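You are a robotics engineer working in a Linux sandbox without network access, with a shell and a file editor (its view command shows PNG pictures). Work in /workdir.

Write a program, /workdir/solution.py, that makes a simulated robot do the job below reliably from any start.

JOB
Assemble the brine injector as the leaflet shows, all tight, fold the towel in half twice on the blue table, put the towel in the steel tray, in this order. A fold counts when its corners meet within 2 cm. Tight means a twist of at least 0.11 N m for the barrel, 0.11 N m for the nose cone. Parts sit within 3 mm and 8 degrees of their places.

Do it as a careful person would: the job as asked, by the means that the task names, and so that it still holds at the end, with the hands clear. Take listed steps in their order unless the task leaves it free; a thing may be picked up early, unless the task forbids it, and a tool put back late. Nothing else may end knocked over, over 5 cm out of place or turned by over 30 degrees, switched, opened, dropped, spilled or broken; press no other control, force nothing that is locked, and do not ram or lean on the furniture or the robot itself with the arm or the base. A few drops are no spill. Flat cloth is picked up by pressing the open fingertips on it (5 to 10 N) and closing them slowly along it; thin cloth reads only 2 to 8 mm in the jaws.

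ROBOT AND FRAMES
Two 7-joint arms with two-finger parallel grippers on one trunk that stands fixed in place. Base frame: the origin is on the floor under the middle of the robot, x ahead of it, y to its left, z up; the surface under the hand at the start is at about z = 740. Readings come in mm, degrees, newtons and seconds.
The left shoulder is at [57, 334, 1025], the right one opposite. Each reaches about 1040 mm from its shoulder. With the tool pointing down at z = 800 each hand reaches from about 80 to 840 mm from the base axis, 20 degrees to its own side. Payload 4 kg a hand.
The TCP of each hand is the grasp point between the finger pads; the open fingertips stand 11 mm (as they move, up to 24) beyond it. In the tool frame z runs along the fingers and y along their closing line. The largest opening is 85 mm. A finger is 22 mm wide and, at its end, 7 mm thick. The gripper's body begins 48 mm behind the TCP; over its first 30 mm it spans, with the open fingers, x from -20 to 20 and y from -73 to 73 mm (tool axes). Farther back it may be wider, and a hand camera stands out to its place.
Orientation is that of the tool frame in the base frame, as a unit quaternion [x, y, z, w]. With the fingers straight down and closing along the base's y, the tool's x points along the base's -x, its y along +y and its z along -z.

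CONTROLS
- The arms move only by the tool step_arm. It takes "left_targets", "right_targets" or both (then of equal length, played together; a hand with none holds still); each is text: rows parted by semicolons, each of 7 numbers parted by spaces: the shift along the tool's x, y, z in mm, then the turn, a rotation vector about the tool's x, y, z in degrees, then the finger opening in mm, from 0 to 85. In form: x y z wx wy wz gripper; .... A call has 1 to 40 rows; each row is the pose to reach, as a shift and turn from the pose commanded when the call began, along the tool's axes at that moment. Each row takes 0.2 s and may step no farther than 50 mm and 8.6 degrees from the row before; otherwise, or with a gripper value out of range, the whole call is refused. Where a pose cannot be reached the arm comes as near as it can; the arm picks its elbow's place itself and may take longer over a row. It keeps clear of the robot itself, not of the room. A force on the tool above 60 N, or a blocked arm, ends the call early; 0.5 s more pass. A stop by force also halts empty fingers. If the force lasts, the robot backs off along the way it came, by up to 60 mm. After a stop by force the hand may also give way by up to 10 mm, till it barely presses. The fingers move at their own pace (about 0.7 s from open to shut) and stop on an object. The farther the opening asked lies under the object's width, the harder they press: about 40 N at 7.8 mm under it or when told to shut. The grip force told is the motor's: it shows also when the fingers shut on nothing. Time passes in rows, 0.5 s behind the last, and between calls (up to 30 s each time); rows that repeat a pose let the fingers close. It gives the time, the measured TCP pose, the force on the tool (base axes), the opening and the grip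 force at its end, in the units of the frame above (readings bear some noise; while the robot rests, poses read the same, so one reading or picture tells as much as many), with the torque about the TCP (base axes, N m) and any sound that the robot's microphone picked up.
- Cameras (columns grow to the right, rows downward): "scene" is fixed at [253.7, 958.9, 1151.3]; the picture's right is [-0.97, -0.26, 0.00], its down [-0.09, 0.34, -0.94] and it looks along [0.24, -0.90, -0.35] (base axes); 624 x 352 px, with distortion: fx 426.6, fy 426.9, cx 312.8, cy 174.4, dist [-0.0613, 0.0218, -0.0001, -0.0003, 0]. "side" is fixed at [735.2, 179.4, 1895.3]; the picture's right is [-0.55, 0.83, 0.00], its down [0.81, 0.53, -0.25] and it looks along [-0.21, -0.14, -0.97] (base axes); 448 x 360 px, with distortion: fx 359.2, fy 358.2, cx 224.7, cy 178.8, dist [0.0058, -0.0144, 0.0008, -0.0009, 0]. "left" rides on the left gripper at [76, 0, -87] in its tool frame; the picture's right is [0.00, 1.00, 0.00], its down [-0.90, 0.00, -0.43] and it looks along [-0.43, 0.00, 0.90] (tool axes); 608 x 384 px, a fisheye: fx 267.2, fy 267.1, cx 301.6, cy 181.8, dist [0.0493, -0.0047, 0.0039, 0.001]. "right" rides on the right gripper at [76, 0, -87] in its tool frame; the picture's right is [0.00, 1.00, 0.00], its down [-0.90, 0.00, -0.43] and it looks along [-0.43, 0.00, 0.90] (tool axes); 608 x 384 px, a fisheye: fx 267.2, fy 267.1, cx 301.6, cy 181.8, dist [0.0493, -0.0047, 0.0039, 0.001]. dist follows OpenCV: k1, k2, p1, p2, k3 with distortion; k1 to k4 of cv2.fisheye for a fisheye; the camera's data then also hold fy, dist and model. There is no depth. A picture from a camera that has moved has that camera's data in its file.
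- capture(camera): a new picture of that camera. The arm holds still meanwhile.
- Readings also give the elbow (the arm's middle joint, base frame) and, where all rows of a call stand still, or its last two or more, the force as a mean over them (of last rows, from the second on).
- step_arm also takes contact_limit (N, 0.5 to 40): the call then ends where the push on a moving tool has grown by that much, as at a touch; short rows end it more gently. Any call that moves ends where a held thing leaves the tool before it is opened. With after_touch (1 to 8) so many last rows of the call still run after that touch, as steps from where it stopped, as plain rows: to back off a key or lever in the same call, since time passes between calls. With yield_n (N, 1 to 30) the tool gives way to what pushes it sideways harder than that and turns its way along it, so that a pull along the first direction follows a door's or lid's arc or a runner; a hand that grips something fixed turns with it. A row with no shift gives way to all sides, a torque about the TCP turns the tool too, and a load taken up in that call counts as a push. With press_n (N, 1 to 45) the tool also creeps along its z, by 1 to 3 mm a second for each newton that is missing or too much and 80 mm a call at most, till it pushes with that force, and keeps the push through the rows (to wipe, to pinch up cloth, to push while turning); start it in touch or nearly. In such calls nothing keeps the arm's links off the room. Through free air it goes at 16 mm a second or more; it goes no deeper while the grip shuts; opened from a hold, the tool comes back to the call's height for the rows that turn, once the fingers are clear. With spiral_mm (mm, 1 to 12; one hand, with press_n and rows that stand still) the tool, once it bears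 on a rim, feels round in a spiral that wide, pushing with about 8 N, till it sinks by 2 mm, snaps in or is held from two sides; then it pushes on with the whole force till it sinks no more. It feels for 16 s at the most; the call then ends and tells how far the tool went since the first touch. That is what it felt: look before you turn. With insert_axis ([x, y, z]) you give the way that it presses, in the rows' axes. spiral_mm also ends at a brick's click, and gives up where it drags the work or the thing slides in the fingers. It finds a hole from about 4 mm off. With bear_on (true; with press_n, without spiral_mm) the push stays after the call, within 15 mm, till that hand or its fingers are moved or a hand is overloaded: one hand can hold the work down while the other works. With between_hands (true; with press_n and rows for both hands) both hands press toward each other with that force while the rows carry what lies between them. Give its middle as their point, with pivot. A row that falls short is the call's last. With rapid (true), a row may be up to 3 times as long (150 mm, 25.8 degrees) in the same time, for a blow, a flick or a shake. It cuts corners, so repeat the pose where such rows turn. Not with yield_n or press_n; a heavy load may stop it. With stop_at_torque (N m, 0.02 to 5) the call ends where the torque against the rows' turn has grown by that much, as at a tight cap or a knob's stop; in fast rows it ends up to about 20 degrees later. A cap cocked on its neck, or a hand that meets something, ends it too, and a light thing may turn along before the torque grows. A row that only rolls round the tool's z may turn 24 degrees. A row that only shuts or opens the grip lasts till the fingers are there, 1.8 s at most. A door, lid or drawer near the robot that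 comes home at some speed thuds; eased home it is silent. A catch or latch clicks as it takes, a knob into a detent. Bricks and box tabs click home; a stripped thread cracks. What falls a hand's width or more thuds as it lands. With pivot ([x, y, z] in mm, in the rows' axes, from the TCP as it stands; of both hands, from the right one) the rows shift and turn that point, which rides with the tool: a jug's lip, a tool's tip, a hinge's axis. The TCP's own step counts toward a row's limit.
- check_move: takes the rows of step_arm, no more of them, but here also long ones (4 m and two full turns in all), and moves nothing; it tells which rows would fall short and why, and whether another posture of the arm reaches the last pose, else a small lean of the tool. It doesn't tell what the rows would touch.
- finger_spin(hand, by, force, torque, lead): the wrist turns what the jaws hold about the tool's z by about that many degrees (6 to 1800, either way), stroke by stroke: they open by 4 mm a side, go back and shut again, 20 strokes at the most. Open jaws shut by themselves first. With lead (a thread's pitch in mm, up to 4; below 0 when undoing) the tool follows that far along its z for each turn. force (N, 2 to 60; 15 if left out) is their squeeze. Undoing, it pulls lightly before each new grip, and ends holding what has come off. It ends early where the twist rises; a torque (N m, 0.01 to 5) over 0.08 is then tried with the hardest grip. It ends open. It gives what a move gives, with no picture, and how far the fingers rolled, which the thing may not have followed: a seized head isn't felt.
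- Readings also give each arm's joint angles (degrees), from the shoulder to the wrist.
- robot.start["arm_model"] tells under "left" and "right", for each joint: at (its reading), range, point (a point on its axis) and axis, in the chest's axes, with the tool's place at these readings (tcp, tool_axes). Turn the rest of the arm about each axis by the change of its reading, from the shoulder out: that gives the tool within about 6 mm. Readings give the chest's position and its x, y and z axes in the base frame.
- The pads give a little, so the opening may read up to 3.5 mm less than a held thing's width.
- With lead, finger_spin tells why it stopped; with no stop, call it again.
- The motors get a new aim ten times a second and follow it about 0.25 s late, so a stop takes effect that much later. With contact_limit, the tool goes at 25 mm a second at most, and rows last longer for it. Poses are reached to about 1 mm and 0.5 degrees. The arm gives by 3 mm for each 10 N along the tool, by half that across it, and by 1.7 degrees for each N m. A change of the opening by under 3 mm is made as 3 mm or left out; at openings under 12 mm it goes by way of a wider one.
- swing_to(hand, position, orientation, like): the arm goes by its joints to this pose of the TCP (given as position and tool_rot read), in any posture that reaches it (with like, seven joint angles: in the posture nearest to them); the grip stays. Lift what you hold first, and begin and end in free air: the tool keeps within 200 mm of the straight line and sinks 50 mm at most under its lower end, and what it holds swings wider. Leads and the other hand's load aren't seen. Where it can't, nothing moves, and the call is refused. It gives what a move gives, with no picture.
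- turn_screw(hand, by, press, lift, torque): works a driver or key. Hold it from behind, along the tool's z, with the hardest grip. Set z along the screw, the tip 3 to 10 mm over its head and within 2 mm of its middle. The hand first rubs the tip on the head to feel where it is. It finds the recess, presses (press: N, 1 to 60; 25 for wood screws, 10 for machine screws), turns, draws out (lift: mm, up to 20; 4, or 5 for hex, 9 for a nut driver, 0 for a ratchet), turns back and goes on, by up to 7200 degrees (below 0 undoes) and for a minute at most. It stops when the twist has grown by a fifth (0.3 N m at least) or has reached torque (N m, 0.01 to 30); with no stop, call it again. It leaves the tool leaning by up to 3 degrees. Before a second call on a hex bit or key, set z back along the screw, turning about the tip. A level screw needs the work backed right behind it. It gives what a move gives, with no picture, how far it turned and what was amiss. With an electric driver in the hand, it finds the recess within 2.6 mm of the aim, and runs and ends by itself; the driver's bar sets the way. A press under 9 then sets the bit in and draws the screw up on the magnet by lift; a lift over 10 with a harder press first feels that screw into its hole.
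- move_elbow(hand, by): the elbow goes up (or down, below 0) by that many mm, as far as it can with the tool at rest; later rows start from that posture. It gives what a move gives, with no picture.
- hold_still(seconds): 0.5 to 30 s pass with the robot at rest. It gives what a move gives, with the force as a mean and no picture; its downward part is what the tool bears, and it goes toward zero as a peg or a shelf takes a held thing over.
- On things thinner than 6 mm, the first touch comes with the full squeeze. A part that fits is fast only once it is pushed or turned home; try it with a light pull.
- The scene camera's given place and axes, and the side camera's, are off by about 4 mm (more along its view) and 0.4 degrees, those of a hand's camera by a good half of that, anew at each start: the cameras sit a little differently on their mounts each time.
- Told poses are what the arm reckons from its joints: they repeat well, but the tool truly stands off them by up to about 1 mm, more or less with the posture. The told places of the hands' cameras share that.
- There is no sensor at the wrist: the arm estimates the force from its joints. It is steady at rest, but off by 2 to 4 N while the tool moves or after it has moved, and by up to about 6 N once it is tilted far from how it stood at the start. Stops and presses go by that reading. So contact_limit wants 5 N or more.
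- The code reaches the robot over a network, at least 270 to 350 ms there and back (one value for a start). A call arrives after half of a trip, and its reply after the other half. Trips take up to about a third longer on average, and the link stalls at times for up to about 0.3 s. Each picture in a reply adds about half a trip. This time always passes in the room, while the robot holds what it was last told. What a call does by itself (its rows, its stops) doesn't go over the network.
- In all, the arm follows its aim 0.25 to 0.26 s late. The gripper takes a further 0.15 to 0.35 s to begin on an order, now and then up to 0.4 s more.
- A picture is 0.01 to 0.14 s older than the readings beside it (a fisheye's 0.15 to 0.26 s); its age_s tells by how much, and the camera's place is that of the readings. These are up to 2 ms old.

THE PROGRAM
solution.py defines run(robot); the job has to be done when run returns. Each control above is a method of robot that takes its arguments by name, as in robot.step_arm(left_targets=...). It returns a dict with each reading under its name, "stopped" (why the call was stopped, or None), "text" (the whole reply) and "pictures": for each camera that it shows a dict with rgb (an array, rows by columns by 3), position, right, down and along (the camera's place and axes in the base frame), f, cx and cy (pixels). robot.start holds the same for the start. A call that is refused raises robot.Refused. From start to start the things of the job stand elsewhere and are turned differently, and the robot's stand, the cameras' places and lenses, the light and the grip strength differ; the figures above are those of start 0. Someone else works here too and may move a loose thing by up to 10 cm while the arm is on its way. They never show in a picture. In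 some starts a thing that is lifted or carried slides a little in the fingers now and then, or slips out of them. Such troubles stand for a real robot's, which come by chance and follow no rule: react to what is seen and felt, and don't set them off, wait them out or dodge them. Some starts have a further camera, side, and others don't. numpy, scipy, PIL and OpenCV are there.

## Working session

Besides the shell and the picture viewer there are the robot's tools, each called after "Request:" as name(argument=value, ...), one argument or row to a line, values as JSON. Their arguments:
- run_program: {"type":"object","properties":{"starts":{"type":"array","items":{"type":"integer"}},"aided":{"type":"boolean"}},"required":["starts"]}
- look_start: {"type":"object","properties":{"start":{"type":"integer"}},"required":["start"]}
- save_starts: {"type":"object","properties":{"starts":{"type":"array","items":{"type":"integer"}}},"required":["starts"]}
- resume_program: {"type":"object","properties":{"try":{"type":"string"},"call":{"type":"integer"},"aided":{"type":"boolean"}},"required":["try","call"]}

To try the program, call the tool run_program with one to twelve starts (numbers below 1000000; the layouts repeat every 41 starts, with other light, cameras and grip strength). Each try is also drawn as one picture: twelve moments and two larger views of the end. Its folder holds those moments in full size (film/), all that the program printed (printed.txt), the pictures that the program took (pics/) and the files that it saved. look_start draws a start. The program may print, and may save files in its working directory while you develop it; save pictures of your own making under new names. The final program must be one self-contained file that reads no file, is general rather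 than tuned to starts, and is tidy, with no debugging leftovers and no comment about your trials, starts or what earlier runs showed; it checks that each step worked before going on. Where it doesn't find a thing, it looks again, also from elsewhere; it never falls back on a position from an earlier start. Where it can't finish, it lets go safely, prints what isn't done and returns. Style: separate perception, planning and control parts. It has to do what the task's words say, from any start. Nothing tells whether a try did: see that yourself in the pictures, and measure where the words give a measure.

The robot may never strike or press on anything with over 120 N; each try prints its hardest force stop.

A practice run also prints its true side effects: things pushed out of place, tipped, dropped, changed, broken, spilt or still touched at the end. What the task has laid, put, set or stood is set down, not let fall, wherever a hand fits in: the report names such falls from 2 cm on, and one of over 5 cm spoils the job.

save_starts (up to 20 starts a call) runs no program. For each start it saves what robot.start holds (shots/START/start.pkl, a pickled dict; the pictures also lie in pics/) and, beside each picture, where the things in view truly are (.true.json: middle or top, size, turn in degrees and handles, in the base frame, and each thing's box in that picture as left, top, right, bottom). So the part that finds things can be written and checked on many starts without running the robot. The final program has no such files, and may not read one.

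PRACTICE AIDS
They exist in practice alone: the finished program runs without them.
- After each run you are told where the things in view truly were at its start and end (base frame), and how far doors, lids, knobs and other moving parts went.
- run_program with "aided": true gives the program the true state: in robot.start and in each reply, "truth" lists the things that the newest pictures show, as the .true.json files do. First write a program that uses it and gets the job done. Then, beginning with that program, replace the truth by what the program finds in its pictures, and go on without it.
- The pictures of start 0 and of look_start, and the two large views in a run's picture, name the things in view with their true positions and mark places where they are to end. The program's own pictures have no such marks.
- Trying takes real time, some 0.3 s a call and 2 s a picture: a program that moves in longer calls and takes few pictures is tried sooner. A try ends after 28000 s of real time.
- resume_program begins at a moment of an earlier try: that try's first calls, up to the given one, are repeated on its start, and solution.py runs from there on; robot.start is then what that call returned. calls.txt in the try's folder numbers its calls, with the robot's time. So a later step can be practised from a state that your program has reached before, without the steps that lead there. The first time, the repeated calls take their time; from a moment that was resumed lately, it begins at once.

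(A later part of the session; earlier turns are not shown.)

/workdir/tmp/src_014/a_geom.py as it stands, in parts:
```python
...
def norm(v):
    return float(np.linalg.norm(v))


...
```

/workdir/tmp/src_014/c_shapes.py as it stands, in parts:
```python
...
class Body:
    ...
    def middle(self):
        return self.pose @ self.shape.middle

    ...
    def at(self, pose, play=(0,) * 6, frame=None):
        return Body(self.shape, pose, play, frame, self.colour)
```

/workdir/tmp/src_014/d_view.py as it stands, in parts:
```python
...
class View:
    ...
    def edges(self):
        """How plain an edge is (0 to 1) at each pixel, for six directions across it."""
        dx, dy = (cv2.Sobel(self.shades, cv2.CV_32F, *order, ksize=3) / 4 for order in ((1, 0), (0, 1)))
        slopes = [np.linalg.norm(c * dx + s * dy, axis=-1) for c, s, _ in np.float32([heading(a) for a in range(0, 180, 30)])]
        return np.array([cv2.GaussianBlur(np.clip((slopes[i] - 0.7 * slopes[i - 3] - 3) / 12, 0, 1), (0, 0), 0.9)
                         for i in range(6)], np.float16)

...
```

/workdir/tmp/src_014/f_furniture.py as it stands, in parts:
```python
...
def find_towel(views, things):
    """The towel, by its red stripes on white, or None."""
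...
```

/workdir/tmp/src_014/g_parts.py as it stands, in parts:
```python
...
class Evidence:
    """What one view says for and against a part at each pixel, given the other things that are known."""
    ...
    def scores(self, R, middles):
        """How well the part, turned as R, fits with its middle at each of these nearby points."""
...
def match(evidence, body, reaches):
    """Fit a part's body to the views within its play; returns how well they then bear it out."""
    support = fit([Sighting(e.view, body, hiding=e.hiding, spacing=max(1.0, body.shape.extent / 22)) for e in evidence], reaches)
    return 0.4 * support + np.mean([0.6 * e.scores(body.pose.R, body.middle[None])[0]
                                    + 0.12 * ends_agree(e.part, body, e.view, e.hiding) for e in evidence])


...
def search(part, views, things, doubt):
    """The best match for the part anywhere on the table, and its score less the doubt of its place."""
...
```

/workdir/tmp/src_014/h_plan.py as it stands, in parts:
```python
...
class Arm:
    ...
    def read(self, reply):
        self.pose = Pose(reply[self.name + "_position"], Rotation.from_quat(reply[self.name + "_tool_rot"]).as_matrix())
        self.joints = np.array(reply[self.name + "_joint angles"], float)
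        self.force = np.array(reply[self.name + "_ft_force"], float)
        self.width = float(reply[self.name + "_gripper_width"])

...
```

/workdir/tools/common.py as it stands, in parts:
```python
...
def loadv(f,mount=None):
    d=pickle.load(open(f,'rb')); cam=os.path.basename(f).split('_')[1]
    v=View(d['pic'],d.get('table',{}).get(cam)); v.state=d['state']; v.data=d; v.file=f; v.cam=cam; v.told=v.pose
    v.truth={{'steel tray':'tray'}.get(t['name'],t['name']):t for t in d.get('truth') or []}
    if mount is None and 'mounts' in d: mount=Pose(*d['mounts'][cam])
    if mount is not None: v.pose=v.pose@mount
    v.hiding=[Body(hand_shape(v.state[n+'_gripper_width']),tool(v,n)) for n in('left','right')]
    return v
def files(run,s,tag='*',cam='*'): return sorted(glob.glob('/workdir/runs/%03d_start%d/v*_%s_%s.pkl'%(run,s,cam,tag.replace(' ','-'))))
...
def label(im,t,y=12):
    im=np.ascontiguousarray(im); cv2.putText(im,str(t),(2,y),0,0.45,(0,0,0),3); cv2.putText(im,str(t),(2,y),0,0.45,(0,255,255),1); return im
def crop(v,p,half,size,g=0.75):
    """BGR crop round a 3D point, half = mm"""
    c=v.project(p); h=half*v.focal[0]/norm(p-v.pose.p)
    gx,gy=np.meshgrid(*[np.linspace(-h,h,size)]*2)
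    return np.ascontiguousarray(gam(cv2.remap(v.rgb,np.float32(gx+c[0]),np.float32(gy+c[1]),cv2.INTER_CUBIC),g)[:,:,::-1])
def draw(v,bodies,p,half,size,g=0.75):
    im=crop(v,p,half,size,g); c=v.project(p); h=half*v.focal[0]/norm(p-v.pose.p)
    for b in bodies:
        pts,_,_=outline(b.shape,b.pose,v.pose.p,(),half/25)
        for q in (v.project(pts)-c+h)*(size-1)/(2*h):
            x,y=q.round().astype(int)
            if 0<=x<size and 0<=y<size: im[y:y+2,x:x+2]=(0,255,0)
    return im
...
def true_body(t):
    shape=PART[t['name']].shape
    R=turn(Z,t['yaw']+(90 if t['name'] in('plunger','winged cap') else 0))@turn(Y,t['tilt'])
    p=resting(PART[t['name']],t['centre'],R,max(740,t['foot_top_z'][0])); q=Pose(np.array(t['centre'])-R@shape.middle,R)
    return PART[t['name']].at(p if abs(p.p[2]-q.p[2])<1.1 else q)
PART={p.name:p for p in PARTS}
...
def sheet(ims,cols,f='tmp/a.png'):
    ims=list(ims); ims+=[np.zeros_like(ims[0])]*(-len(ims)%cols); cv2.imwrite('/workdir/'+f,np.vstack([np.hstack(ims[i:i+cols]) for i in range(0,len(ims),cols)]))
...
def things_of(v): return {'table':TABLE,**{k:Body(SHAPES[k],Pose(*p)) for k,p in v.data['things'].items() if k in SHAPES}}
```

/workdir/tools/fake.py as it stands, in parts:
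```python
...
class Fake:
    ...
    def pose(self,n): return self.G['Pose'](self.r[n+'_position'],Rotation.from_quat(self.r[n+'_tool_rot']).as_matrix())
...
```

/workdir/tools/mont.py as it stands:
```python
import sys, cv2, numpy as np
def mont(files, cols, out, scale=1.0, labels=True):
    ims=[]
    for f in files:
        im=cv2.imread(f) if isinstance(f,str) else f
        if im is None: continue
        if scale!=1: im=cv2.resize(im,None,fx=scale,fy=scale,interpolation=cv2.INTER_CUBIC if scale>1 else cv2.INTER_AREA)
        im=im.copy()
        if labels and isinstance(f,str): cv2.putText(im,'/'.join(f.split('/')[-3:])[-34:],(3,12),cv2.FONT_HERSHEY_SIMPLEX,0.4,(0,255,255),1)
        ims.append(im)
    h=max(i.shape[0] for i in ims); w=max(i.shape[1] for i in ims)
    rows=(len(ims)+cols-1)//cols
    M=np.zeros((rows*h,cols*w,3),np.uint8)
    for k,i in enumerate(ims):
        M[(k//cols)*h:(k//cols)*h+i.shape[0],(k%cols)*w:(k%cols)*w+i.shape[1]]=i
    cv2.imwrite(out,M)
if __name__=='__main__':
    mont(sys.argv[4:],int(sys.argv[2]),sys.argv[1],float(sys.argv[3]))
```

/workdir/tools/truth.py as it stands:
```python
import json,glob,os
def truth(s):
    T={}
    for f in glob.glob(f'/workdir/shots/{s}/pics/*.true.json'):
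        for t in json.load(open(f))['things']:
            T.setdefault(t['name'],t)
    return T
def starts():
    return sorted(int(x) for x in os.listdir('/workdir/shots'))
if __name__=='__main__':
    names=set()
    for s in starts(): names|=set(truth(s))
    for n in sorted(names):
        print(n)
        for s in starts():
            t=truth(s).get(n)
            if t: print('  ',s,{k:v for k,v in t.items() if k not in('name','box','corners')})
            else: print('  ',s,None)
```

```bash
cd /workdir && cat src/j_scout.py && cat src/g_parts.py
```

```text
# ---------------------------------------------------------------------------
# Control: looking for things
# ---------------------------------------------------------------------------

class Scout:
    """Finds the things with the hands' cameras."""

    SEARCH_ORDER = (CAP, CONE, PISTON, COLLAR, GUARD, NEEDLE, PLUNGER, NOZZLE, BARREL, SPRING)

    def __init__(self, rig):
        self.rig, self.things = rig, rig.things
        self.doubted = []

    def overview(self):
        """Find the large things from high up; returns the views."""
        rig = self.rig
        views = [rig.view(arm, rig.robot.start["pictures"][arm.name]) for arm in rig.arms]
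        table, _ = locate_table(views)

        def over(y):
            places = lattice((-30, -80, -130, -200), (160, 180, 200), (-20, -30))
            return [Pose(table.p + (dx, y, 325), down(yaw, pitch)) for dx, yaw, pitch in places], np.arange(len(places)) / 12

        for left, right in ((330, -170), (130, -370), (450, -20)):
            with rig.avoiding(Body(Shape(Box((0, -600, 0), (340, 500, 265))), table)):
                rig.lead(rig.left, rig.choices(rig.left, *over(left)), 85, over(right))
            views += [rig.look(arm) for arm in rig.arms]
            for i, arm in enumerate(rig.arms if len(views) == 4 else ()):
                arm.mount = camera_mount(views[i::2], arm.width)
                for view in views[i::2]:
                    view.pose = view.pose @ arm.mount
            found = find_furniture(views)
            missing = [name for name, (_, score) in found.items() if score < 0.45]
            if not missing:
                self.things.update({name: body for name, (body, _) in found.items()})
                return views
        raise Failure(f"the {missing[0]} is not to be found")

    def survey(self):
        """Find everything that the job needs."""
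        rig, things = self.rig, self.things
        far = self.overview()
        table, middle = things["table top"].pose, things["stand"].pose @ vec(-10, 0, 35)
        with rig.avoiding(Body(Shape(Box((-340, -130, 0), (300, 615, 135))), table)):
            views = [self.look_down(table @ vec(x, 360, 0), 300) for x in (20, -130, -270)]
            for yaw in (230, 130):
                places = lattice((240, 265, 290), yaw + vec(-15, 0, 15), (-15, 0, 15))
                poses = [viewpoint(middle, distance, down(*angles)) for distance, *angles in places]
                views.append(self.look_from(rig.left, poses, places[:, 0] / 40))
        stand, _ = refine(things["stand"], views[-2:], (5, 5, 1.5, 0, 0, 2), reaches=(5, 3, 2, 1.5))
        things["stand"] = stand.at(stand.pose.shifted((TABLE_Z - stand.pose.p[2]) * Z))
        things["towel"] = find_towel(views + far[2:], things) or self.hunt_towel()
        for part in self.SEARCH_ORDER:
            body, score = search(part, views + far[2:3], things, self.doubt)
            if score > 0.7 * part.least_score:
                things[part.name] = body
        for part in self.SEARCH_ORDER:
            if part.name not in things:
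                self.hunt(part, things["board"].middle)
        self.note_pegs(things[PLUNGER.name].middle - things["board"].middle)

    def note_pegs(self, way):
        """The board's holders; it looks the same from both ends, but the plunger's lies this way."""
        pose = self.things["board"].pose
        self.things["pegs"] = Body(BOARD_PEGS, pose @ Pose(np.zeros(3), turn(Z, 180 * (pose.R[:, 0] @ way < 0))))

    def mind_board(self, view):
        """Look for the board anew if this view shows the bare table where it was."""
        pixels = view.project(self.things["board"].pose @ frame_points((-145, -50), (145, 50), 10, 12)[None])
        bare = sample(view.likeness("blue"), pixels)[(sample(np.float32(view.open_to_view), pixels) > 0.9) & view.shows(pixels)]
        if (bare > 0.7).sum() > max(4, len(bare) / 5):
            with contextlib.suppress(Failure):
                self.find_again("board", find_board)
                self.note_pegs(self.things["pegs"].pose.R[:, 0])
            return False
        return True

    def look_from(self, arm, poses, costs, opening=85):
        rig = self.rig
        rig.lead(arm, rig.choices(arm, poses, costs), opening, rig.aside(rig.other(arm), poses[costs.argmin()].p), stay=True)
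        return rig.look(arm)

    def look_down(self, spot, distance):
        """A view from above of the table round a spot."""
        places = lattice(distance + vec(0, 40, 80), (120, 150, 180, 210, 240), range(-50, 11, 10))
        poses = [viewpoint(vec(*spot[:2], TABLE_Z), far, down(*angles), 14) for far, *angles in places]
        costs = np.abs(places - (distance, 180, -10)) @ (1 / vec(60, 30, 20))
        return self.look_from(self.rig.left if spot[1] > -60 else self.rig.right, poses, costs)

    def close_look(self, arm, part, other_pose):
        """A near and open view of a part, that makes a good pair with one from another pose of the hand."""
        body = self.things[part.name]
        places = lattice((170, 210, 260), range(0, 360, 20), (0, -20, 20, -40, -60))
        poses = [viewpoint(body.middle, distance, down(*angles), 4) for distance, *angles in places]
        points = body.pose @ body.shape.samples(15)
        screens = [other for other in self.rig.planner.obstacles(part.name, "table", "board", "pegs")
                   if other.distance(body.middle[None])[0] < 120]
        costs = [6 * unseen(points[::max(1, len(points) // 12)], pose, screens) + other_pose.gap(pose)[1] / 60
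                 + abs(angle_between(pose @ CAMERA.p - body.middle, other_pose @ CAMERA.p - body.middle) - 45) / 12 for pose in poses]
        facing = np.abs(units(np.array([pose @ CAMERA.p for pose in poses]) - body.middle) @ body.axis)
        costs += places[:, 0] / 40 + 20 * self.doubt(body) * self.rig.chance.random(len(poses))
        return self.look_from(arm, poses, costs + 30 * (part.bore > 0) * shortfall(facing, 0.9), max(arm.opening, 25))

    def doubt(self, body):
        """What it counts against a match that closer looks there have shown no such part."""
        return 0.12 * sum(other.shape is body.shape and norm(other.middle - body.middle) < 20 for other in self.doubted)

    def confirm(self, part, views):
        """Set a part's pose by these views, the newest last; if they don't show it there, look for it. Tells which."""
        known = self.things[part.name]
        body, score = recognise(part, views, known.middle, self.things, 12)
        if body and not part.sheer:
            score = min(score, 1.3 * match([Evidence(views[-1], part, self.things)], body, (1.5,)))
        if body and score > part.least_score * max(1 - 2 * self.doubt(known), 0.5):
            self.things[part.name] = part.at(matched(part, known.pose, body.pose))
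            return self.mind_board(views[-1])
        self.doubted.append(self.things.pop(part.name))
        self.mind_board(views[-1])
        self.hunt(part, known.middle)
        return False

    def reconsider(self, part, arm):
        """Look again at a part that can't be got at where it seems to be; in the end, look for it elsewhere."""
        self.doubted.append(self.things[part.name])
        with contextlib.suppress(Blocked):
            if self.doubt(self.doubted[-1]) < 0.3:
                first = self.close_look(arm, part, arm.pose)
                self.confirm(part, [first, self.close_look(arm, part, arm.pose)])
                return
        del self.things[part.name]
        self.hunt(part, self.things["board"].middle)

    def round_of_views(self, spot, distance):
        """Views of the table, of a spot first and then of all the rest, the nearest first."""
        spots = self.things["table top"].pose @ lattice((-230, -20, 190), (-470, -160, 150, 460), [0])
        for place in [spot, *sorted(spots, key=lambda place: norm(place - spot))]:
            try:
                view = self.look_down(place, distance)
            except Trouble:
                continue
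            yield view

    def hunt(self, part, spot):
        """Look for a part that is not where it was."""
        def doubt(body):
            return self.doubt(body) + np.clip((norm((body.middle - spot)[:2]) - 120) / 1500, 0, 0.15)

        best, views = (None, 0.0), []
        for view in self.round_of_views(spot, 290):
            views = [*views[-1:], view]
            best = max(best, search(part, views, self.things, doubt), key=lambda found: found[1])
            if best[1] > part.least_score + 0.05:
                break
        if best[1] < 0.5 * part.least_score:
            raise Failure(f"the {part.name} is not to be found")
        self.things[part.name] = best[0]

    def hunt_towel(self):
        for view in self.round_of_views(self.things["table top"].pose @ vec(-200, 0, 0), 400):
            towel = find_towel([view], self.things)
            if towel:
                return towel
        raise Failure("the towel is not to be found")

    def find_again(self, name, finder):
        """Look where one of the large loose things is now."""
        for view in self.round_of_views(self.things[name].middle, 380):
            body, score = finder([view.without(self.things["leaflet"], self.things["stand"])])
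            if score > 0.55:
                self.things[name] = body
                return
        raise Failure(f"the {name} is not to be found")


# ---------------------------------------------------------------------------
# Perception: the parts
# ---------------------------------------------------------------------------

def known_edges(view, bodies):
    """How far the edges of these bodies' boxes account for each of the view's edges."""
    drawn = np.zeros(view.edges.shape, np.uint8)
    for body, piece in ((body, piece) for body in bodies for piece in body.shape.pieces if isinstance(piece, Box)):
        for i, j in ((i, i | bit) for i in range(8) for bit in (1, 2, 4) if not i & bit):
            points = body.pose @ np.linspace(piece.vertices[i], piece.vertices[j], 2 + int(body.shape.extent / 30))
            for a, b in itertools.pairwise(view.project(points)):
                if norm(b - a) < 200:
                    cv2.line(drawn[(round(bearing(b - a) / 30) + 3) % 6], np.int32(a + 0.5), np.int32(b + 0.5), 1, 5)
    return (drawn | np.roll(drawn, 1, 0) | np.roll(drawn, -1, 0)) * np.float32(0.85)


class Evidence:
    """What one view says for and against a part at each pixel, given the other things that are known."""

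    def __init__(self, view, part, things):
        self.view, self.part = view, part
        others = {name: body for name, body in things.items() if name not in ("table", "table top", "board", part.name)}
        self.hiding = [*view.hiding, *(body for name, body in others.items() if name != "towel")]
        taken = view.silhouette([body for name, body in others.items() if name in PART_NAMED], 1) | ~view.open_to_view
        stand = view.silhouette([things["stand"]], 1)
        cluttered = view.silhouette([others[name] for name in ("towel", "leaflet", "leaflet's foot", "tray") if name in others], 2)
        self.edges = view.edges * np.float32(view.open_to_view)
        if part.colour in GREYS:
            cluttered |= ~view.silhouette([things["table top"]])
            self.edges = self.edges * (1 - known_edges(view, [things[name] for name in ("stand", "board", "table top")]))
            self.edges *= np.where(taken | cluttered, np.float32(0.25), np.float32(1))
        self.regions = {}
        for colour in {piece.colour or part.colour for piece in part.pieces}:
            region = 2 * (self.shine(stand) if colour == "steel" else view.likeness(colour)) - 1
            doubtful = cluttered if colour in GREYS else (cluttered | stand) & (region < 0)
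            self.regions[colour] = np.where(taken | doubtful, np.float32(-0.1), region)

    def shine(self, stand):
        """Steel is grey or full of glints; against the stand it is the cooler of the two."""
        warmth = self.view.tint[..., 0] - self.view.tint[..., 1]
        cooler = under(warmth, np.median(warmth[stand]) - 0.045, 0.03) if stand.any() else 0
        grey = self.view.likeness("steel") * np.where(stand, np.maximum(cooler, 0.4), 1)
        return np.float32(np.maximum(grey, over(cv2.GaussianBlur(self.edges.max(0), (0, 0), 2.5), 0.65, 0.12)))

    def scores(self, R, middles):
        """How well the part, turned as R, fits with its middle at each of these nearby points."""
        shape, view, centre = self.part.shape, self.view, middles.mean(0)
        pose = Pose(centre - R @ shape.middle, R)
        points, outwards, owners = outline(shape, pose, view.pose.p, spacing=shape.extent / 8)
        rim = view.project(points)
        normals = units(view.project(points + outwards) - rim)
        shifts = (view.project(middles) - view.project(centre))[:, None]
        height, width = view.light.shape

        def cells(pixels):
            moved = np.rint(pixels + shifts).astype(int)
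            return np.clip(moved[..., 1], 0, height - 1), np.clip(moved[..., 0], 0, width - 1)

        directions = np.rint(np.degrees(np.arctan2(normals[:, 1], normals[:, 0])) / 30).astype(int) % 6
        total = self.edges[(directions, *cells(rim))].sum(1)
        for i, piece in enumerate(shape.pieces):
            region, own = self.regions[piece.colour or self.part.colour], owners == i
            core = (rim[own] + view.project(pose @ piece.vertices.mean(0))) / 2
            total += (region[cells(rim[own] - 1.6 * normals[own])] + region[cells(core)]).sum(1) / 2
            total -= np.maximum(region[cells(rim[own] + 2.2 * normals[own])], 0).sum(1)
        return total / (2 * max(len(rim), 1))


def ends_agree(part, body, view, hiding):
    """Above zero where a part with a blind hole shows a dark end and a full end where it should."""
    agreement = 0.0
    for end, side in ((0, -1), (body.shape.height, 1)):
        spots = body.pose @ (end * Z + 0.45 * part.bore * Lathe.CIRCLE[::6])
        facing = side * body.axis @ unit(view.pose.p - spots[0])
        if part.bore and facing > 0.2 and not hidden(spots, view.pose.p, hiding).any():
            own = view.light[view.silhouette([body])]
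            brightness = sample(view.light, view.project(spots[None])).mean() / np.percentile(own, 60) if len(own) else 0.7
            agreement += side * np.clip((brightness - max(0.8 - 0.8 * facing, 0.45)) / 0.15, -1, 1) * min(facing / 0.6, 1) ** 2
    return agreement


def upended(part, pose):
    return pose @ Pose(part.shape.height * Z, turn(Y, 180))


def match(evidence, body, reaches):
    """Fit a part's body to the views within its play; returns how well they then bear it out."""
    support = fit([Sighting(e.view, body, hiding=e.hiding, spacing=max(1.0, body.shape.extent / 22)) for e in evidence], reaches)
    return 0.4 * support + np.mean([0.6 * e.scores(body.pose.R, body.middle[None])[0]
                                    + 0.12 * ends_agree(e.part, body, e.view, e.hiding) for e in evidence])


def lies_of(part):
    """The ways in which a part may be turned where it rests, each with how unusual that is."""
    length = part.shape.extent
    lies = []
    for tilt in (0, 25, 50, 75, 90, 105, 130, 155, 180)[:5 if part.either_way_up else 9]:
        if (part.wings and tilt not in (0, 90, 180)) or (length > 20 and part is not CONE and tilt in (25, 50, 130, 155)):
            continue
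        step = 360 if tilt in (0, 180) and not part.wings else 12 if length > 20 and tilt in (0, 75, 90, 105, 180) else 30
        span = 180 if (part.wings and tilt != 90) or (part.either_way_up and tilt == 90) else 360
        lies += [(turn(Z, yaw) @ turn(Y, tilt), 0.03 * (tilt % 90 > 0) + 0.02 * (tilt > 110)) for yaw in range(0, span, step)]
    return lies


def level_under(point, things):
    """The height of what a thing at this point rests on."""
    tops = [things[name].pose.p[2] + things[name].shape.pieces[0].high[2] for name in ("board", "stand", "tray") if name in things
            and things[name].shape.pieces[0].distance(things[name].pose.inverse() @ vec(*point[:2], TABLE_Z + 2)) < 0]
    return max(tops, default=TABLE_Z)


def resting(part, middle, R, level):
    """The pose of a part turned as R, its middle over a point, its lowest point on a level."""
    lowest = ((part.shape.vertices - part.shape.middle) @ R[2]).min()
    return Pose(vec(*middle[:2], level - lowest) - R @ part.shape.middle, R)


def recognise(part, views, spot, things, reach):
    """The part as it best fits the pictures within reach of a spot, and its score."""
    views = [view for view in views if sample(np.float32(view.open_to_view), view.project(spot[None, None]))[0, 0] > 0.5]
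    views = sorted(views, key=lambda view: norm(view.pose.p - spot))[:3]
    if not views:
        return None, 0.0
    evidence = [Evidence(view, part, things) for view in views]
    props = [body for name, body in things.items() if name not in ("table top", "towel", "pegs", part.name)]
    offsets = lattice(*[spaced(-reach, reach, max(2, reach / 11))] * 2, (0, 11))
    guesses = []
    for R, oddness in lies_of(part):
        middles = resting(part, spot, R, TABLE_Z) @ part.shape.middle + offsets
        scores = np.mean([e.scores(R, middles) for e in evidence], axis=0) - oddness
        guesses.append((scores.max(), Pose(middles[scores.argmax()] - R @ part.shape.middle, R)))
    guesses.sort(key=lambda guess: -guess[0])

    def footing(body):
        """How far a body is from what bears it, and whether it leans with nothing under its upper half."""
        points = body.pose @ part.shape.samples(6)
        heights = np.min([thing.distance(points) for thing in props], axis=0)
        feet = (points[heights < max(heights.min(), 0) + 3] - body.middle) @ unit(body.axis * [1, 1, 0])
        return heights.min(), abs(wrap(angle_between(body.axis, Z), 90)) > 14 and not feet.min() - 1 < 0 < feet.max() + 1

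    def judged(pose, play):
        body = part.at(pose, play)
        score = match(evidence, body, (5, 3, 2, 1.5))
        gap, falling = footing(body)
        toppled = part.shape.height < 35 and not part.either_way_up and body.axis[2] < 0.5
        return score - 0.03 * max(abs(gap) - 2, 0) - 0.04 * toppled - 0.15 * falling, body

    starts, results = [], []
    for rough, pose in guesses:
        if len(starts) < 4 and rough > guesses[0][0] - 0.15 and all(angle_between(pose.R[:, 2], s.R[:, 2]) > 40 for s in starts):
            starts.append(pose)
    if part.name in things and norm((things[part.name].middle - spot)[:2]) < reach:
        starts.append(things[part.name].pose)
    for pose in starts:
        score, body = judged(pose, (5, 5, 4, 12, 12, 12))
        results.append((score - 0.025, body))
        tilt = angle_between(body.axis, Z)
        if abs(wrap(tilt, 90)) < 15:
            upright = round(tilt / 90) != 1
            R = align(body.axis, Z * np.sign(body.axis[2]) if upright else body.axis * [1, 1, 0]) @ body.pose.R
            results.append(judged(resting(part, body.middle, R, level_under(body.middle, things)), (5, 5, 0.3, 0, 0, 12)))
    score, body = max(results, key=lambda result: result[0])
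    sight, gap = unit(unit(body.middle - views[0].pose.p) - Z), footing(body)[0]
    return part.at(body.pose.shifted(sight * gap * (0 < gap < 5))), score


def likely_spots(part, views, things, count=6):
    """Places on the table where the pictures show a patch of the part's colour."""
    def shown(view):
        leaflet = view.silhouette([things["leaflet"], things["leaflet's foot"]], 12)
        return np.maximum(Evidence(view, part, things).regions[part.colour], 0) * ~leaflet

    top = TopView(views, shown, TABLE_Z + 14, step=3.0)
    inside = np.abs(things["table top"].pose.inverse() @ top.points) < TABLE_TOP.vertices.max(0) + (-9, -9, 99)
    patches, girth = np.nan_to_num(top.values) * inside.all(-1), np.ptp(part.pieces[0].vertices, axis=0).min()
    strength = ndimage.gaussian_filter(patches, girth / 8) - 0.8 * ndimage.gaussian_filter(patches, part.shape.extent / 2)
    spots = []
    while len(spots) < count and strength.max() > 0.07:
        peak = top.points[np.unravel_index(strength.argmax(), strength.shape)]
        near = np.linalg.norm(top.points - peak, axis=-1) < 1.4 * part.shape.extent + 8
        spots.append(np.average(top.points[near], axis=0, weights=np.maximum(strength[near], 1e-4) ** 2))
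        strength[near] = 0
    return spots


def search(part, views, things, doubt):
    """The best match for the part anywhere on the table, and its score less the doubt of its place."""
    spots = [things["board"].pose @ vec(*side * vec(*part.holder), 20) for side in (1, -1) if part.holder]
    spots += likely_spots(part, views, things)
    if part.colour == "steel":
        spots += [things["stand"].pose @ vec(x, y, 20) for x in (-45, 5) for y in (-30, 30)]
    best = None, 0.0
    for spot in spots:
        body, score = recognise(part, views, spot, things, 14 + 0.4 * part.shape.extent)
        remoteness = max(min(norm(view.pose.p - spot) for view in views) - 380, 0) / 800
        if body:
            best = max(best, (body, score - remoteness - doubt(body)), key=lambda found: found[1])
        if best[1] > 0.62:
            break
    return best


class StandViews:
    """Pictures of the stand from the working hand and the helping hand, their cameras set right by what is known there."""

    def __init__(self, views, things, part, pose):
        self.part, stand, bearer = part, things["stand"], things[part.bearer]
        self.target = stand if bearer is stand else bearer.at(bearer.pose, (0.6, 0.6, 0.8, 0.15, 0.15, 0))
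        cover = Body(Shape(*(Box(piece.vertices.min(0) - 1.5, piece.vertices.max(0) + 1.5) for piece in part.pieces)), pose)
        self.cameras = list(zip(views[::-1], (loose_mount(1.5, 0.2), loose_mount(0.7, 0.1))))
        self.others = [body for name, body in things.items() if name not in ("table", "table top", "board", part.name)]
        self.known = [Sighting(view, body, mount, [*view.hiding, cover, *(b for b in self.others if b is not own)], spacing, weight)
                      for view, mount in self.cameras
                      for body, own, spacing, weight in ((self.target, bearer, 1.0, 1.0), (stand, stand, 3.0, 0.15))]
        fit(self.known, (7, 5, 3, 2))

    def mouth(self):
        """Where the part's lower end first meets what takes it."""
        part = self.part
        return self.target.pose @ (vec(part.place, 0, part.entry) if part.bearer == "stand" else self.target.shape.height * Z)

    def sightings(self, body, steady=False):
        return [Sighting(view, body, Body(None, mount.pose, frame=mount.frame) if steady else mount, [*view.hiding, *self.others], 0.8)
                for view, mount in self.cameras]

    def best_fit(self, guesses, reaches):
        """Of these (body, doubt) the one that fits best, moved on to its outline, and its support less its doubt."""
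        return max(((body, fit(self.sightings(body, True), reaches) - doubt) for body, doubt in guesses), key=lambda found: found[1])

    def held(self, pose, tool):
        """The held part near the pose that it should have. It may have slid or swung between the pads."""
        part, pads = self.part, tool @ Pose(12 * Z)
        if part.sheer:
            return part.at(pose)
        body, support = self.best_fit([(part.at(pose, (2, 0.5, 2, 0.3, 0.45, 0.45), pads), 0)], (3.5, 2.5, 2, 1.5))
        if support < 0.62:
            slides = [pads @ Pose(vec(x, 0, z), turn(Y, swing)) @ pads.inverse() for x, z, swing in itertools.chain(
                lattice((-5, 0, 5), (-5, 0, 5, 10), [0]), lattice([0], (0, 6), (-30, -20, -10, 10, 20, 30)))]
            slid = self.best_fit([(part.at(slide @ pose, (3, 0.5, 3, 0.3, 2, 0.6), pads), 0.1) for slide in slides], (6, 4, 2.5, 1.5))
            body, support = max((body, support), slid, key=lambda found: found[1])
        if support < 0.27:
            return part.at(pose)
        fit(self.known + self.sightings(body), (2, 1.5))
        wrong_way = sum(ends_agree(part, body, view, view.hiding) for view, _ in self.cameras) < -0.6
        return part.at(upended(part, body.pose)) if wrong_way else body

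    def seated(self, pose):
        """The part on the stand at or above this pose, and its support."""
        guesses = [(self.part.at(pose.shifted(rise * Z), (0.7, 0.7, 3, 0.2, 0.2, 1)), rise / 150) for rise in (0, 5, 10)]
        return self.best_fit(guesses, (4, 2.5, 2, 1.5))
```

```bash
cd /workdir && cat tools/common.py && ls runs/014_start28 | head -20; ls tmp/*.py | tr '\n' ' '
```

```text
import sys,glob,pickle,json,os,time
sys.path.insert(0,'/workdir/src'); sys.path.insert(0,'/workdir/tools')
for _f in sorted(glob.glob('/workdir/src/*.py')): exec(compile(open(_f).read(),_f,'exec'))
from mont import mont
from truth import truth,starts
np.set_printoptions(precision=2,suppress=True,linewidth=170)
I=Pose(np.zeros(3))
def tool(v,n): return Pose(v.state[n+'_position'],Rotation.from_quat(v.state[n+'_tool_rot']).as_matrix())
def loadv(f,mount=None):
    d=pickle.load(open(f,'rb')); cam=os.path.basename(f).split('_')[1]
    v=View(d['pic'],d.get('table',{}).get(cam)); v.state=d['state']; v.data=d; v.file=f; v.cam=cam; v.told=v.pose
    v.truth={{'steel tray':'tray'}.get(t['name'],t['name']):t for t in d.get('truth') or []}
    if mount is None and 'mounts' in d: mount=Pose(*d['mounts'][cam])
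    if mount is not None: v.pose=v.pose@mount
    v.hiding=[Body(hand_shape(v.state[n+'_gripper_width']),tool(v,n)) for n in('left','right')]
    return v
def files(run,s,tag='*',cam='*'): return sorted(glob.glob('/workdir/runs/%03d_start%d/v*_%s_%s.pkl'%(run,s,cam,tag.replace(' ','-'))))
def runstarts(run): return sorted(int(d.split('start')[1]) for d in glob.glob('/workdir/runs/%03d_start*'%run))
def start_views(s,run=None):
    st=pickle.load(open(f'/workdir/shots/{s}/start.pkl' if run is None else '/workdir/runs/%03d_start%d/start.pkl'%(run,s),'rb'))
    class Rb: start=st
    rig=Rig(Rb)
    return rig,[rig.view(a,st['pictures'][a.name]) for a in rig.arms]
def rectify(v,origin,ax,ay,w,h,s):
    gx,gy=np.meshgrid(np.arange(int(w*s))/s,np.arange(int(h*s))/s)
    P=origin+gx[...,None]*ax+gy[...,None]*ay
    uv=v.project(P).astype(np.float32)
    return cv2.remap(v.rgb,uv[...,0],uv[...,1],cv2.INTER_LANCZOS4)
def save(f,rgb): cv2.imwrite(f,np.ascontiguousarray(rgb[:,:,::-1]))
def grid(im,s,x0,y0,step=20):
    im=np.ascontiguousarray(im)
    for x in range(int(np.ceil(x0/step))*step,int(x0+im.shape[1]/s),step):
        cv2.line(im,(int((x-x0)*s),0),(int((x-x0)*s),im.shape[0]),(0,255,0),1); cv2.putText(im,str(x),(int((x-x0)*s)+2,10),0,0.4,(255,255,0))
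    for y in range(int(np.ceil(y0/step))*step,int(y0+im.shape[0]/s),step):
        cv2.line(im,(0,int((y-y0)*s)),(im.shape[1],int((y-y0)*s)),(0,255,0),1); cv2.putText(im,str(y),(2,int((y-y0)*s)-2),0,0.4,(255,255,0))
    return im
def gam(im,g=0.6): return (255*(im/255.)**g).astype(np.uint8)
def label(im,t,y=12):
    im=np.ascontiguousarray(im); cv2.putText(im,str(t),(2,y),0,0.45,(0,0,0),3); cv2.putText(im,str(t),(2,y),0,0.45,(0,255,255),1); return im
def crop(v,p,half,size,g=0.75):
    """BGR crop round a 3D point, half = mm"""
    c=v.project(p); h=half*v.focal[0]/norm(p-v.pose.p)
    gx,gy=np.meshgrid(*[np.linspace(-h,h,size)]*2)
    return np.ascontiguousarray(gam(cv2.remap(v.rgb,np.float32(gx+c[0]),np.float32(gy+c[1]),cv2.INTER_CUBIC),g)[:,:,::-1])
def draw(v,bodies,p,half,size,g=0.75):
    im=crop(v,p,half,size,g); c=v.project(p); h=half*v.focal[0]/norm(p-v.pose.p)
    for b in bodies:
        pts,_,_=outline(b.shape,b.pose,v.pose.p,(),half/25)
        for q in (v.project(pts)-c+h)*(size-1)/(2*h):
            x,y=q.round().astype(int)
            if 0<=x<size and 0<=y<size: im[y:y+2,x:x+2]=(0,255,0)
    return im
def overlay(s,scale=4,pad=14,size=None):
    pts=s.project(s.body.pose@s.local)
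    if len(pts)==0: return np.zeros((50,50,3),np.uint8)
    lo=np.maximum(pts.min(0)-pad,0).astype(int); hi=(pts.max(0)+pad).astype(int)
    crop=gam(s.view.rgb,0.75)[lo[1]:hi[1],lo[0]:hi[0],::-1]
    if size: scale=size/max(crop.shape[:2])
    im=cv2.resize(crop,None,fx=scale,fy=scale,interpolation=cv2.INTER_CUBIC)
    for p,e,t in zip(pts,s.edges,s.trust):
        q=((p-lo+0.5)*scale-0.5).round().astype(int); cv2.circle(im,tuple(map(int,q)),1,(0,0,255),-1)
        if t>0.3: q=((e-lo+0.5)*scale-0.5).round().astype(int); cv2.circle(im,tuple(map(int,q)),1,(0,255,0),-1)
    return im
def tune(build,d,free,reach=(4,3,2,1.5,1.5),verbose=True):
    """build(d) -> list of lists of sightings. Coordinate search on dims."""
    d=np.array(d,float)
    def cost(dd,r):
        num=den=0
        for S in build(dd):
            fit(S,(r,r))
            for s in S:
                e=s.linearise()[0]; num+=(s.trust*np.exp(-0.5*(e/(0.45*r))**2)).sum(); den+=len(e)
        return -num/den
    for r in reach:
        h=0.17*r
        for i in free:
            e=np.zeros(len(d)); e[i]=h
            a,b,c=cost(d-e,r),cost(d,r),cost(d+e,r)
            cur=a-2*b+c
            st=np.clip(0.5*(a-c)/cur,-1.5,1.5) if cur>1e-5 else (np.sign(a-c) if abs(a-c)>1e-3 else 0)
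            d=d+st*e
        if verbose: print(r,d,round(cost(d,r),3),flush=True)
    return d
def true_body(t):
    shape=PART[t['name']].shape
    R=turn(Z,t['yaw']+(90 if t['name'] in('plunger','winged cap') else 0))@turn(Y,t['tilt'])
    p=resting(PART[t['name']],t['centre'],R,max(740,t['foot_top_z'][0])); q=Pose(np.array(t['centre'])-R@shape.middle,R)
    return PART[t['name']].at(p if abs(p.p[2]-q.p[2])<1.1 else q)
PART={p.name:p for p in PARTS}
def true_scene(s):
    T=truth(s); t=np.array(T['blue table']['top']); th={'table':TABLE}
    th['table top']=Body(TABLE_TOP,Pose(t)); th['stand']=Body(STAND,Pose(t+[-50,245,0]))
    if 'drying board' in T: b=T['drying board']; th['board']=Body(BOARD,on_table(*b['centre'][:2],b['yaw']+90))
    if 'tray' in T: b=T['tray']; th['tray']=Body(TRAY,on_table(*b['top'][:2],b['yaw']))
    if 'leaflet' in T:
        l=T['leaflet']; R=turn(Z,wrap(l['yaw']+90,180)); th['leaflet']=Body(LEAFLET,Pose(vec(*l['centre'][:2],740)-R@vec(96,0,0),R@LEAFLET_LEAN))
        th["leaflet's foot"]=Body(LEAFLET_FOOT,Pose(th['leaflet'].pose.p,R))
    for n in PART:
        if n in T: th[n]=true_body(T[n])
    return th
def show_outline(o,c,half=200,size=390,truth=None):
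    s=size/(2*half); im=np.ascontiguousarray(gam(rectify(o.view,vec(c[0]+half,c[1]+half,742),-Y,-X,2*half,2*half,s),0.8)[:size,:size,::-1])
    q=lambda p:(int((c[1]+half-p[1])*s),int((c[0]+half-p[0])*s))
    for i in range(0,len(o.points),3): cv2.circle(im,q(o.points[i]),1,(255,0,0) if o.free[i] else (0,0,0),-1)
    for w,col in zip(o.weaves,((0,200,0),(255,0,255),(0,200,255))):
        for p in w.points: cv2.circle(im,q(p),3,col,-1)
    if o.weaves:
        w=o.weaves[0]; f=w.frame(vec(0,0)); cv2.line(im,q(f[0]),q(f[0]+2*f[1]),(0,0,0),2); cv2.circle(im,q(f[0]),5,(0,0,0),2)
        label(im,'%dx%d c%d h%s'%(*w.last+1,len(w.cells),' '.join('%.1f'%h for h in w.hems.ravel())),size-6)
    for k in truth or []: cv2.drawMarker(im,q(k),(0,0,0),0,8); cv2.putText(im,'%d'%(k[2]-740),(q(k)[0]+4,q(k)[1]-3),0,0.4,(0,0,0))
    return im
def sheet(ims,cols,f='tmp/a.png'):
    ims=list(ims); ims+=[np.zeros_like(ims[0])]*(-len(ims)%cols); cv2.imwrite('/workdir/'+f,np.vstack([np.hstack(ims[i:i+cols]) for i in range(0,len(ims),cols)]))
SHAPES={'table top':TABLE_TOP,'stand':STAND,'board':BOARD,'tray':TRAY,'leaflet':LEAFLET,"leaflet's foot":LEAFLET_FOOT,'pegs':BOARD_PEGS}
def things_of(v): return {'table':TABLE,**{k:Body(SHAPES[k],Pose(*p)) for k,p in v.data['things'].items() if k in SHAPES}}
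calls.txt
film
film.png
log.txt
pics
printed.txt
solution.py
start.pkl
v001_left_survey.pkl
v002_right_survey.pkl
v003_left_survey.pkl
v004_left_survey.pkl
v005_left_survey.pkl
v006_left_survey.pkl
v007_left_survey.pkl
v008_left_plunger-look.pkl
v009_left_plunger-look.pkl
v010_left_plunger-align.pkl
v011_right_plunger-align.pkl
v012_left_plunger-done.pkl
tmp/al.py tmp/al2.py tmp/b1.py tmp/ba.py tmp/ba2.py tmp/bd.py tmp/bl.py tmp/c28.py tmp/cal.py tmp/cal2.py tmp/cal3.py tmp/ce.py tmp/cl.py tmp/co.py tmp/co2.py tmp/col.py tmp/ea.py tmp/ea2.py tmp/ea3.py tmp/el.py tmp/ends.py tmp/fk.py tmp/fk2.py tmp/fk3.py tmp/fk4.py tmp/fk5.py tmp/fl.py tmp/lf.py tmp/nf.py tmp/oa.py tmp/ob.py tmp/oc.py tmp/op.py tmp/op2.py tmp/pol.py tmp/q1.py tmp/q10.py tmp/q11.py tmp/q12.py tmp/q2.py tmp/q3.py tmp/q4.py tmp/q5.py tmp/q6.py tmp/q7.py tmp/q8.py tmp/q9.py tmp/room.py tmp/sol_asm.py tmp/sol_fake.py tmp/sp.py tmp/t1.py tmp/t10.py tmp/t11.py tmp/t12.py tmp/t13.py tmp/t14.py tmp/t15.py tmp/t16.py tmp/t17.py tmp/t18.py tmp/t19.py tmp/t2.py tmp/t20.py tmp/t20s.py tmp/t21.py tmp/t22.py tmp/t2b.py tmp/t3.py tmp/t4.py tmp/t5.py tmp/t6.py tmp/t7.py tmp/t8.py tmp/t9.py tmp/tv.py tmp/tv2.py tmp/tv3.py tmp/tv4.py tmp/v1.py 
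```

```bash
cd /workdir && cat > tmp/s28.py <<'E'
exec(open('/workdir/tools/common.py').read())
s=int(sys.argv[2]); run=int(sys.argv[1]); name=sys.argv[3]
vs=[loadv(f) for f in files(run,s,'survey')]
t=[v.truth[name] for v in vs if name in v.truth][0]; p=np.array(t['centre'])
sheet([label(crop(v,p,50,300),os.path.basename(v.file)) for v in vs],4)
E
rm -f tmp/a.png; python tmp/s28.py 14 28 "return spring"; cat src/c_things.py
```

```text
# ---------------------------------------------------------------------------
# The hand and the things of the job. Parts are given upright, as assembled, with z = 0 at their lower end.
# ---------------------------------------------------------------------------

TABLE_Z = 740.0
CAMERA = Pose(vec(76, 0, -87), turn(Y, -25.73) @ turn(Z, 90))


def fingertip(opening):
    """How far the fingertips stand beyond the TCP."""
    return math.sqrt(57.15 ** 2 - (opening / 2 - 5.4) ** 2) - 32.5


def hand_shape(opening):
    """The parts of a hand that can hide things from a camera."""
    half, tip = opening / 2, fingertip(opening)
    sides = [box for s in (-1, 1) for box in (
        Box((-11.5, s * half, tip - 38), (11.5, s * (half + 7.5), tip + 0.5)),
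        Box((-9.5, s * half, tip - 38), (9.5, s * (half + 13), tip - 6)),
        Box((-19, s * half, tip - 62), (19, s * (half + 34), tip - 35)))]
    return Shape(*sides, Box((-20, -45, -100), (20, 45, -47)), Lathe((45, -310), (40, -100)),
                 Box((62, -20, -118), (100, 20, -92)))


def on_table(x, y, yaw=0.0):
    return Pose(vec(x, y, TABLE_Z), turn(Z, yaw))


TABLE = Body(Shape(Box((-1500, -1500, -200), (1500, 1500, 0))), on_table(0, 0))
TABLE_TOP = Shape(Box((-350, -625, -1), (350, 625, 0)))
PLATE = Shape(Box((-70, -55, 0), (40, 55, 12)))
FORKS = Shape(*(Box((8.6 * i, 22 * j, 12), (16.1 * i, 42 * j, 82.5)) for i in (-1, 1) for j in (-1, 1)),
              *(Box((-8.6, 29 * j, 12), (8.6, 42 * j, 22)) for j in (-1, 1)), Lathe((3.2, 12), (3.2, 20), at=(-52, 0)))
STAND = Shape(*PLATE.pieces, *FORKS.pieces)
BOARD = Shape(Box((-155, -60, 0), (155, 60, 10)))
BOARD_PEGS = Shape(*(Lathe((2.8, 10), (2.8, top), at=at) for at, top in (((0, -33), 19), ((0, 33), 31), ((-60, 33), 23))),
                   *(Box((125 + 9 * s, -28, 10), (125 + 14 * s, 28, 18)) for s in (-1, 1)))
TRAY = Shape(Box((-127, -107, 0), (127, 107, 4)), *(Box((123 * s, -107, 0), (127 * s, 107, 25)) for s in (-1, 1)),
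             *(Box((-127, 103 * s, 0), (127, 107 * s, 25)) for s in (-1, 1)))
LEAFLET_LEAN = turn(Y, -63)
LEAFLET = Shape(Box((0, -212, -4), (298, 212, 2)))
LEAFLET_FOOT = Shape(Box((0, -212, 0), (200, 212, 3)))


@dataclasses.dataclass(frozen=True)
class Grip:
    """A stretch along a part's z that the pads may hold."""

    low: float
    high: float
    width: float
    azimuths: tuple = (0,)  # of the closing line, from the part's y
    wing: float = 0.0  # how far out along the part's y it lies
    cost: float = 0.0


@dataclasses.dataclass(eq=False)
class Part:
    name: str
    colour: str
    pieces: tuple
    grips: tuple
    seat: float  # height of its lower end over the table, once assembled
    entry: float  # the same, where it first meets what takes it
    bearer: str  # the thing that takes it
    joint: str = "loose"  # or "push", "screw"
    place: float = 0.0  # along the stand's x
    slide: float = 0.0  # the last of its way, where no hand fits in
    bore: float = 0.0  # radius of a blind hole in the lower end
    either_way_up: bool = False  # as far as can be seen
    ends_known: bool = False  # set once it has been felt which end is which
    caution: float = 0.0  # extra room for the fingers, once they have met something beside it
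    probes: tuple = ()  # where to try it, along the stand's x and y, if it catches; others feel round in a spiral
    wings: bool = False  # it has a side, along its y, that has to line up with the forks
    holder: tuple = ()  # where the drying board has a holder for it
    least_score: float = 0.42  # of a match that counts as seeing it
    sheer: bool = False  # one sees through it, so that a single view says little

    def __post_init__(self):
        self.shape = Shape(*self.pieces)
        self.depth = self.entry - self.seat - self.slide

    def at(self, pose, play=(0,) * 6, frame=None):
        return Body(self.shape, pose, play, frame, self.colour)


PLUNGER = Part("plunger", "black", (Box((-8, -28, 0), (8, 28, 16)), Lathe((4, 16), (4, 119), colour="steel")),
               (Grip(70, 119, 8, tuple(range(0, 360, 30))),), 12, 83, "stand", wings=True, holder=(125, 0), least_score=0.27,
               probes=tuple((0, side * shift) for shift in (0.9, 1.8, 2.7) for side in (-1, 1)))
COLLAR = Part("dose collar", "purple", (Lathe((10.5, 0), (10.5, 14)),),
              (Grip(0, 14, 21),), 28, 131, "plunger", slide=26, either_way_up=True)
SPRING = Part("return spring", "steel", (Lathe((6.3, 0), (6.3, 28)),),
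              (Grip(0, 28, 13.5),), 42, 131, "plunger", slide=5, either_way_up=True, least_score=0.3, sheer=True,
              probes=tuple(reach * heading(angle)[:2] for reach in (1.6, 3) for angle in (90, 270, 30, 210, 150, 330)))
CAP = Part("winged cap", "red", (Lathe((18, 0), (18, 7)), Lathe((13.3, 7), (13.3, 15)),
                                 Box((-7.5, 18, 0), (7.5, 40, 15)), Box((-7.5, -18, 0), (7.5, -40, 15))),
           (Grip(0, 7, 36, (60, 90, 120, 240, 270, 300)), *(Grip(0, 15, 15, (90, 270), wing, 4) for wing in (31, -31)),
            Grip(0, 15, 80, (0, 180), cost=12)), 70, 131, "plunger", wings=True)
PISTON = Part("piston", "yellow", (Lathe((13, 0), (13, 16.5), (10, 19)),),
              (Grip(0, 16.5, 26),), 119, 131, "plunger", "push", bore=4)
BARREL = Part("barrel", "steel", (Lathe((16.5, 0), (16.5, 80)),),
              (Grip(0, 80, 33),), 77, 138, "piston", "screw", either_way_up=True, least_score=0.18)
CONE = Part("nose cone", "green", (Lathe((20.5, 0), (20.5, 15.5), (4.5, 23)), Lathe((3.6, 23), (3.6, 32))),
            (Grip(0, 15.5, 41),), 145, 157, "barrel", "screw")
NEEDLE = Part("needle", "brass", (Lathe((7, 0), (7, 17.5), (3, 20)), Lathe((1.9, 20), (1.9, 62), colour="steel")),
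              (Grip(0, 17.5, 14),), 168, 177, "nose cone", "push", holder=(60, -33))
GUARD = Part("needle guard", "orange", (Lathe((7, 0), (7, 51.5), (6, 53)),),
             (Grip(0, 51.5, 14),), 183, 231, "needle", "push", bore=4)
NOZZLE = Part("wide nozzle", "black", (Lathe((7.5, 0), (7.5, 20)), Lathe((3.5, 20), (3.5, 40))),
              (Grip(0, 20, 15), Grip(23, 40, 7, cost=4)), 12, 20, "stand", "push", place=-52)
PARTS = (PLUNGER, COLLAR, SPRING, CAP, PISTON, BARREL, CONE, NEEDLE, GUARD, NOZZLE)
PART_NAMED = {part.name: part for part in PARTS}
```

View /workdir/tmp/a.png

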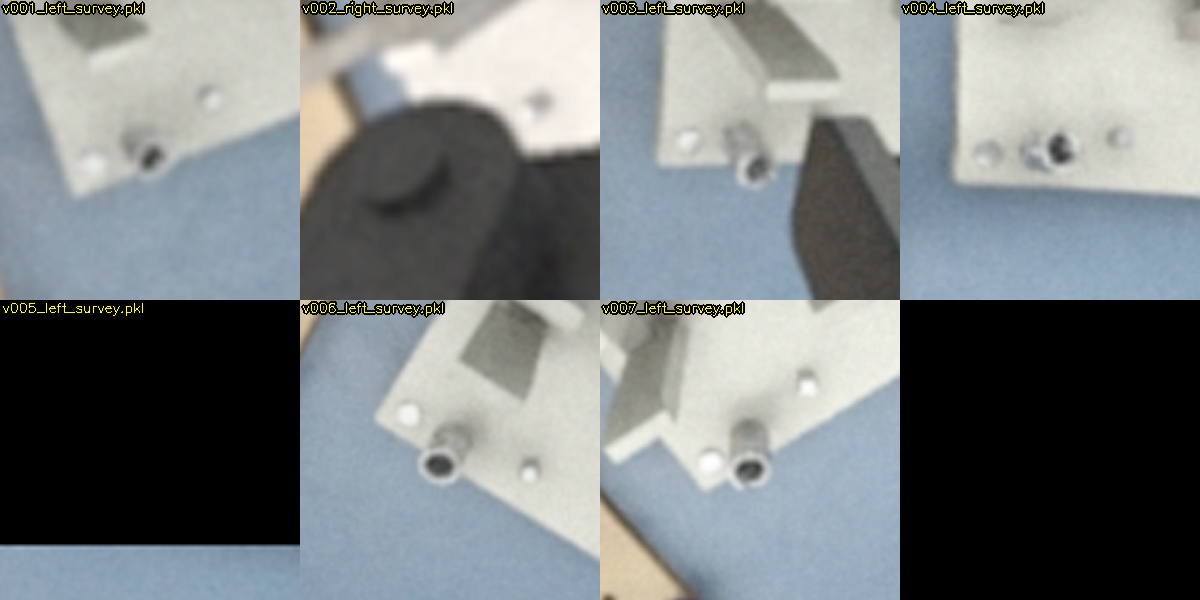

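```bash
cd /workdir && cat > tmp/s28b.py <<'E'
exec(open('/workdir/tools/common.py').read())
run=int(sys.argv[1]); s=int(sys.argv[2]); name=sys.argv[3]; part=PART[name]
vs=[loadv(f) for f in files(run,s,'survey')]
later=loadv(sorted(glob.glob('/workdir/runs/%03d_start%d/v*.pkl'%(run,s)))[len(vs)])
th=things_of(later)
T={}
for v in vs: T.update(v.truth)
for n in PART:
    if n!=name and n in T: th[n]=true_body(T[n])
views=vs[2:]+vs[:1]
th['towel']=find_towel(vs[2:]+vs[:2],th)
print(T[name]['centre'], th['towel'].pose.p, th['towel'].shape.vertices.max(0))
old=recognise
def rec(*a):
    r=old(*a); print('spot',a[2],r[0] and r[0].middle, r[0] and r[0].axis,'%.2f'%r[1]); return r
recognise=rec
b,sc=search(part,views,th,lambda b:0)
print(b.middle,sc)
tb=true_body(T[name])
ims=[]
for v in sorted(views,key=lambda v:norm(v.pose.p-tb.middle))[:4]:
    e=Evidence(v,part,th)
    print(v.file[-20:], norm(v.pose.p-tb.middle), e.scores(tb.pose.R,tb.middle[None]), match([e],part.at(tb.pose,(2,2,0.3,0,0,0)),(3,2,1.5)))
    ims.append(draw(v,[tb],tb.middle,35,280))
    rgb=v.rgb; v.rgb=np.uint8(np.dstack([e.regions['steel']*127+127,e.edges.max(0)*255,e.edges.max(0)*0]).clip(0,255)); ims.append(crop(v,tb.middle,35,280,1)); v.rgb=rgb
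sheet(ims,4)
E
rm -f tmp/a.png; python tmp/s28b.py 14 28 "return spring"
```

```text
[622.0, 348.0, 766.0] [586. -48. 740.] [110.  98.  55.]
spot [1060.03  687.61  754.  ] [1049.56  700.33  746.3 ] [1.   0.01 0.  ] 0.16
spot [444.69 521.46 754.  ] [450.26 521.67 756.3 ] [1.   0.03 0.  ] 0.06
spot [641.8  528.58 754.  ] [644.81 521.87 756.3 ] [-1.    0.01  0.  ] 0.04
spot [735.63 523.14 754.  ] [730.5  521.72 756.29] [1. 0. 0.] 0.08
spot [589.4  528.51 754.  ] [588.83 521.89 756.29] [-1.   -0.01 -0.  ] 0.06
spot [541.74 528.65 754.  ] [537.35 521.75 756.3 ] [ 1.   -0.01 -0.  ] 0.02
spot [634.5  290.61 760.  ] [625.27 271.75 749.94] [0.99 0.04 0.14] 0.14
spot [634.55 350.61 760.  ] [620.85 348.87 766.  ] [-0.  0.  1.] 0.39
spot [684.5  290.56 760.  ] [706.01 272.13 758.3 ] [-1.   -0.01 -0.  ] 0.11
spot [684.55 350.56 760.  ] [696.18 369.   758.29] [ 1. -0.  0.] 0.07
[620.85 348.87 766.  ] 0.38874105
v006_left_survey.pkl 266.0278765888022 [0.32] 0.39060494
v007_left_survey.pkl 273.4530522219782 [0.35] 0.4080693
v004_left_survey.pkl 290.6700923499317 [0.41] 0.29673818
v003_left_survey.pkl 321.0174849433212 [0.37] 0.44929522
```

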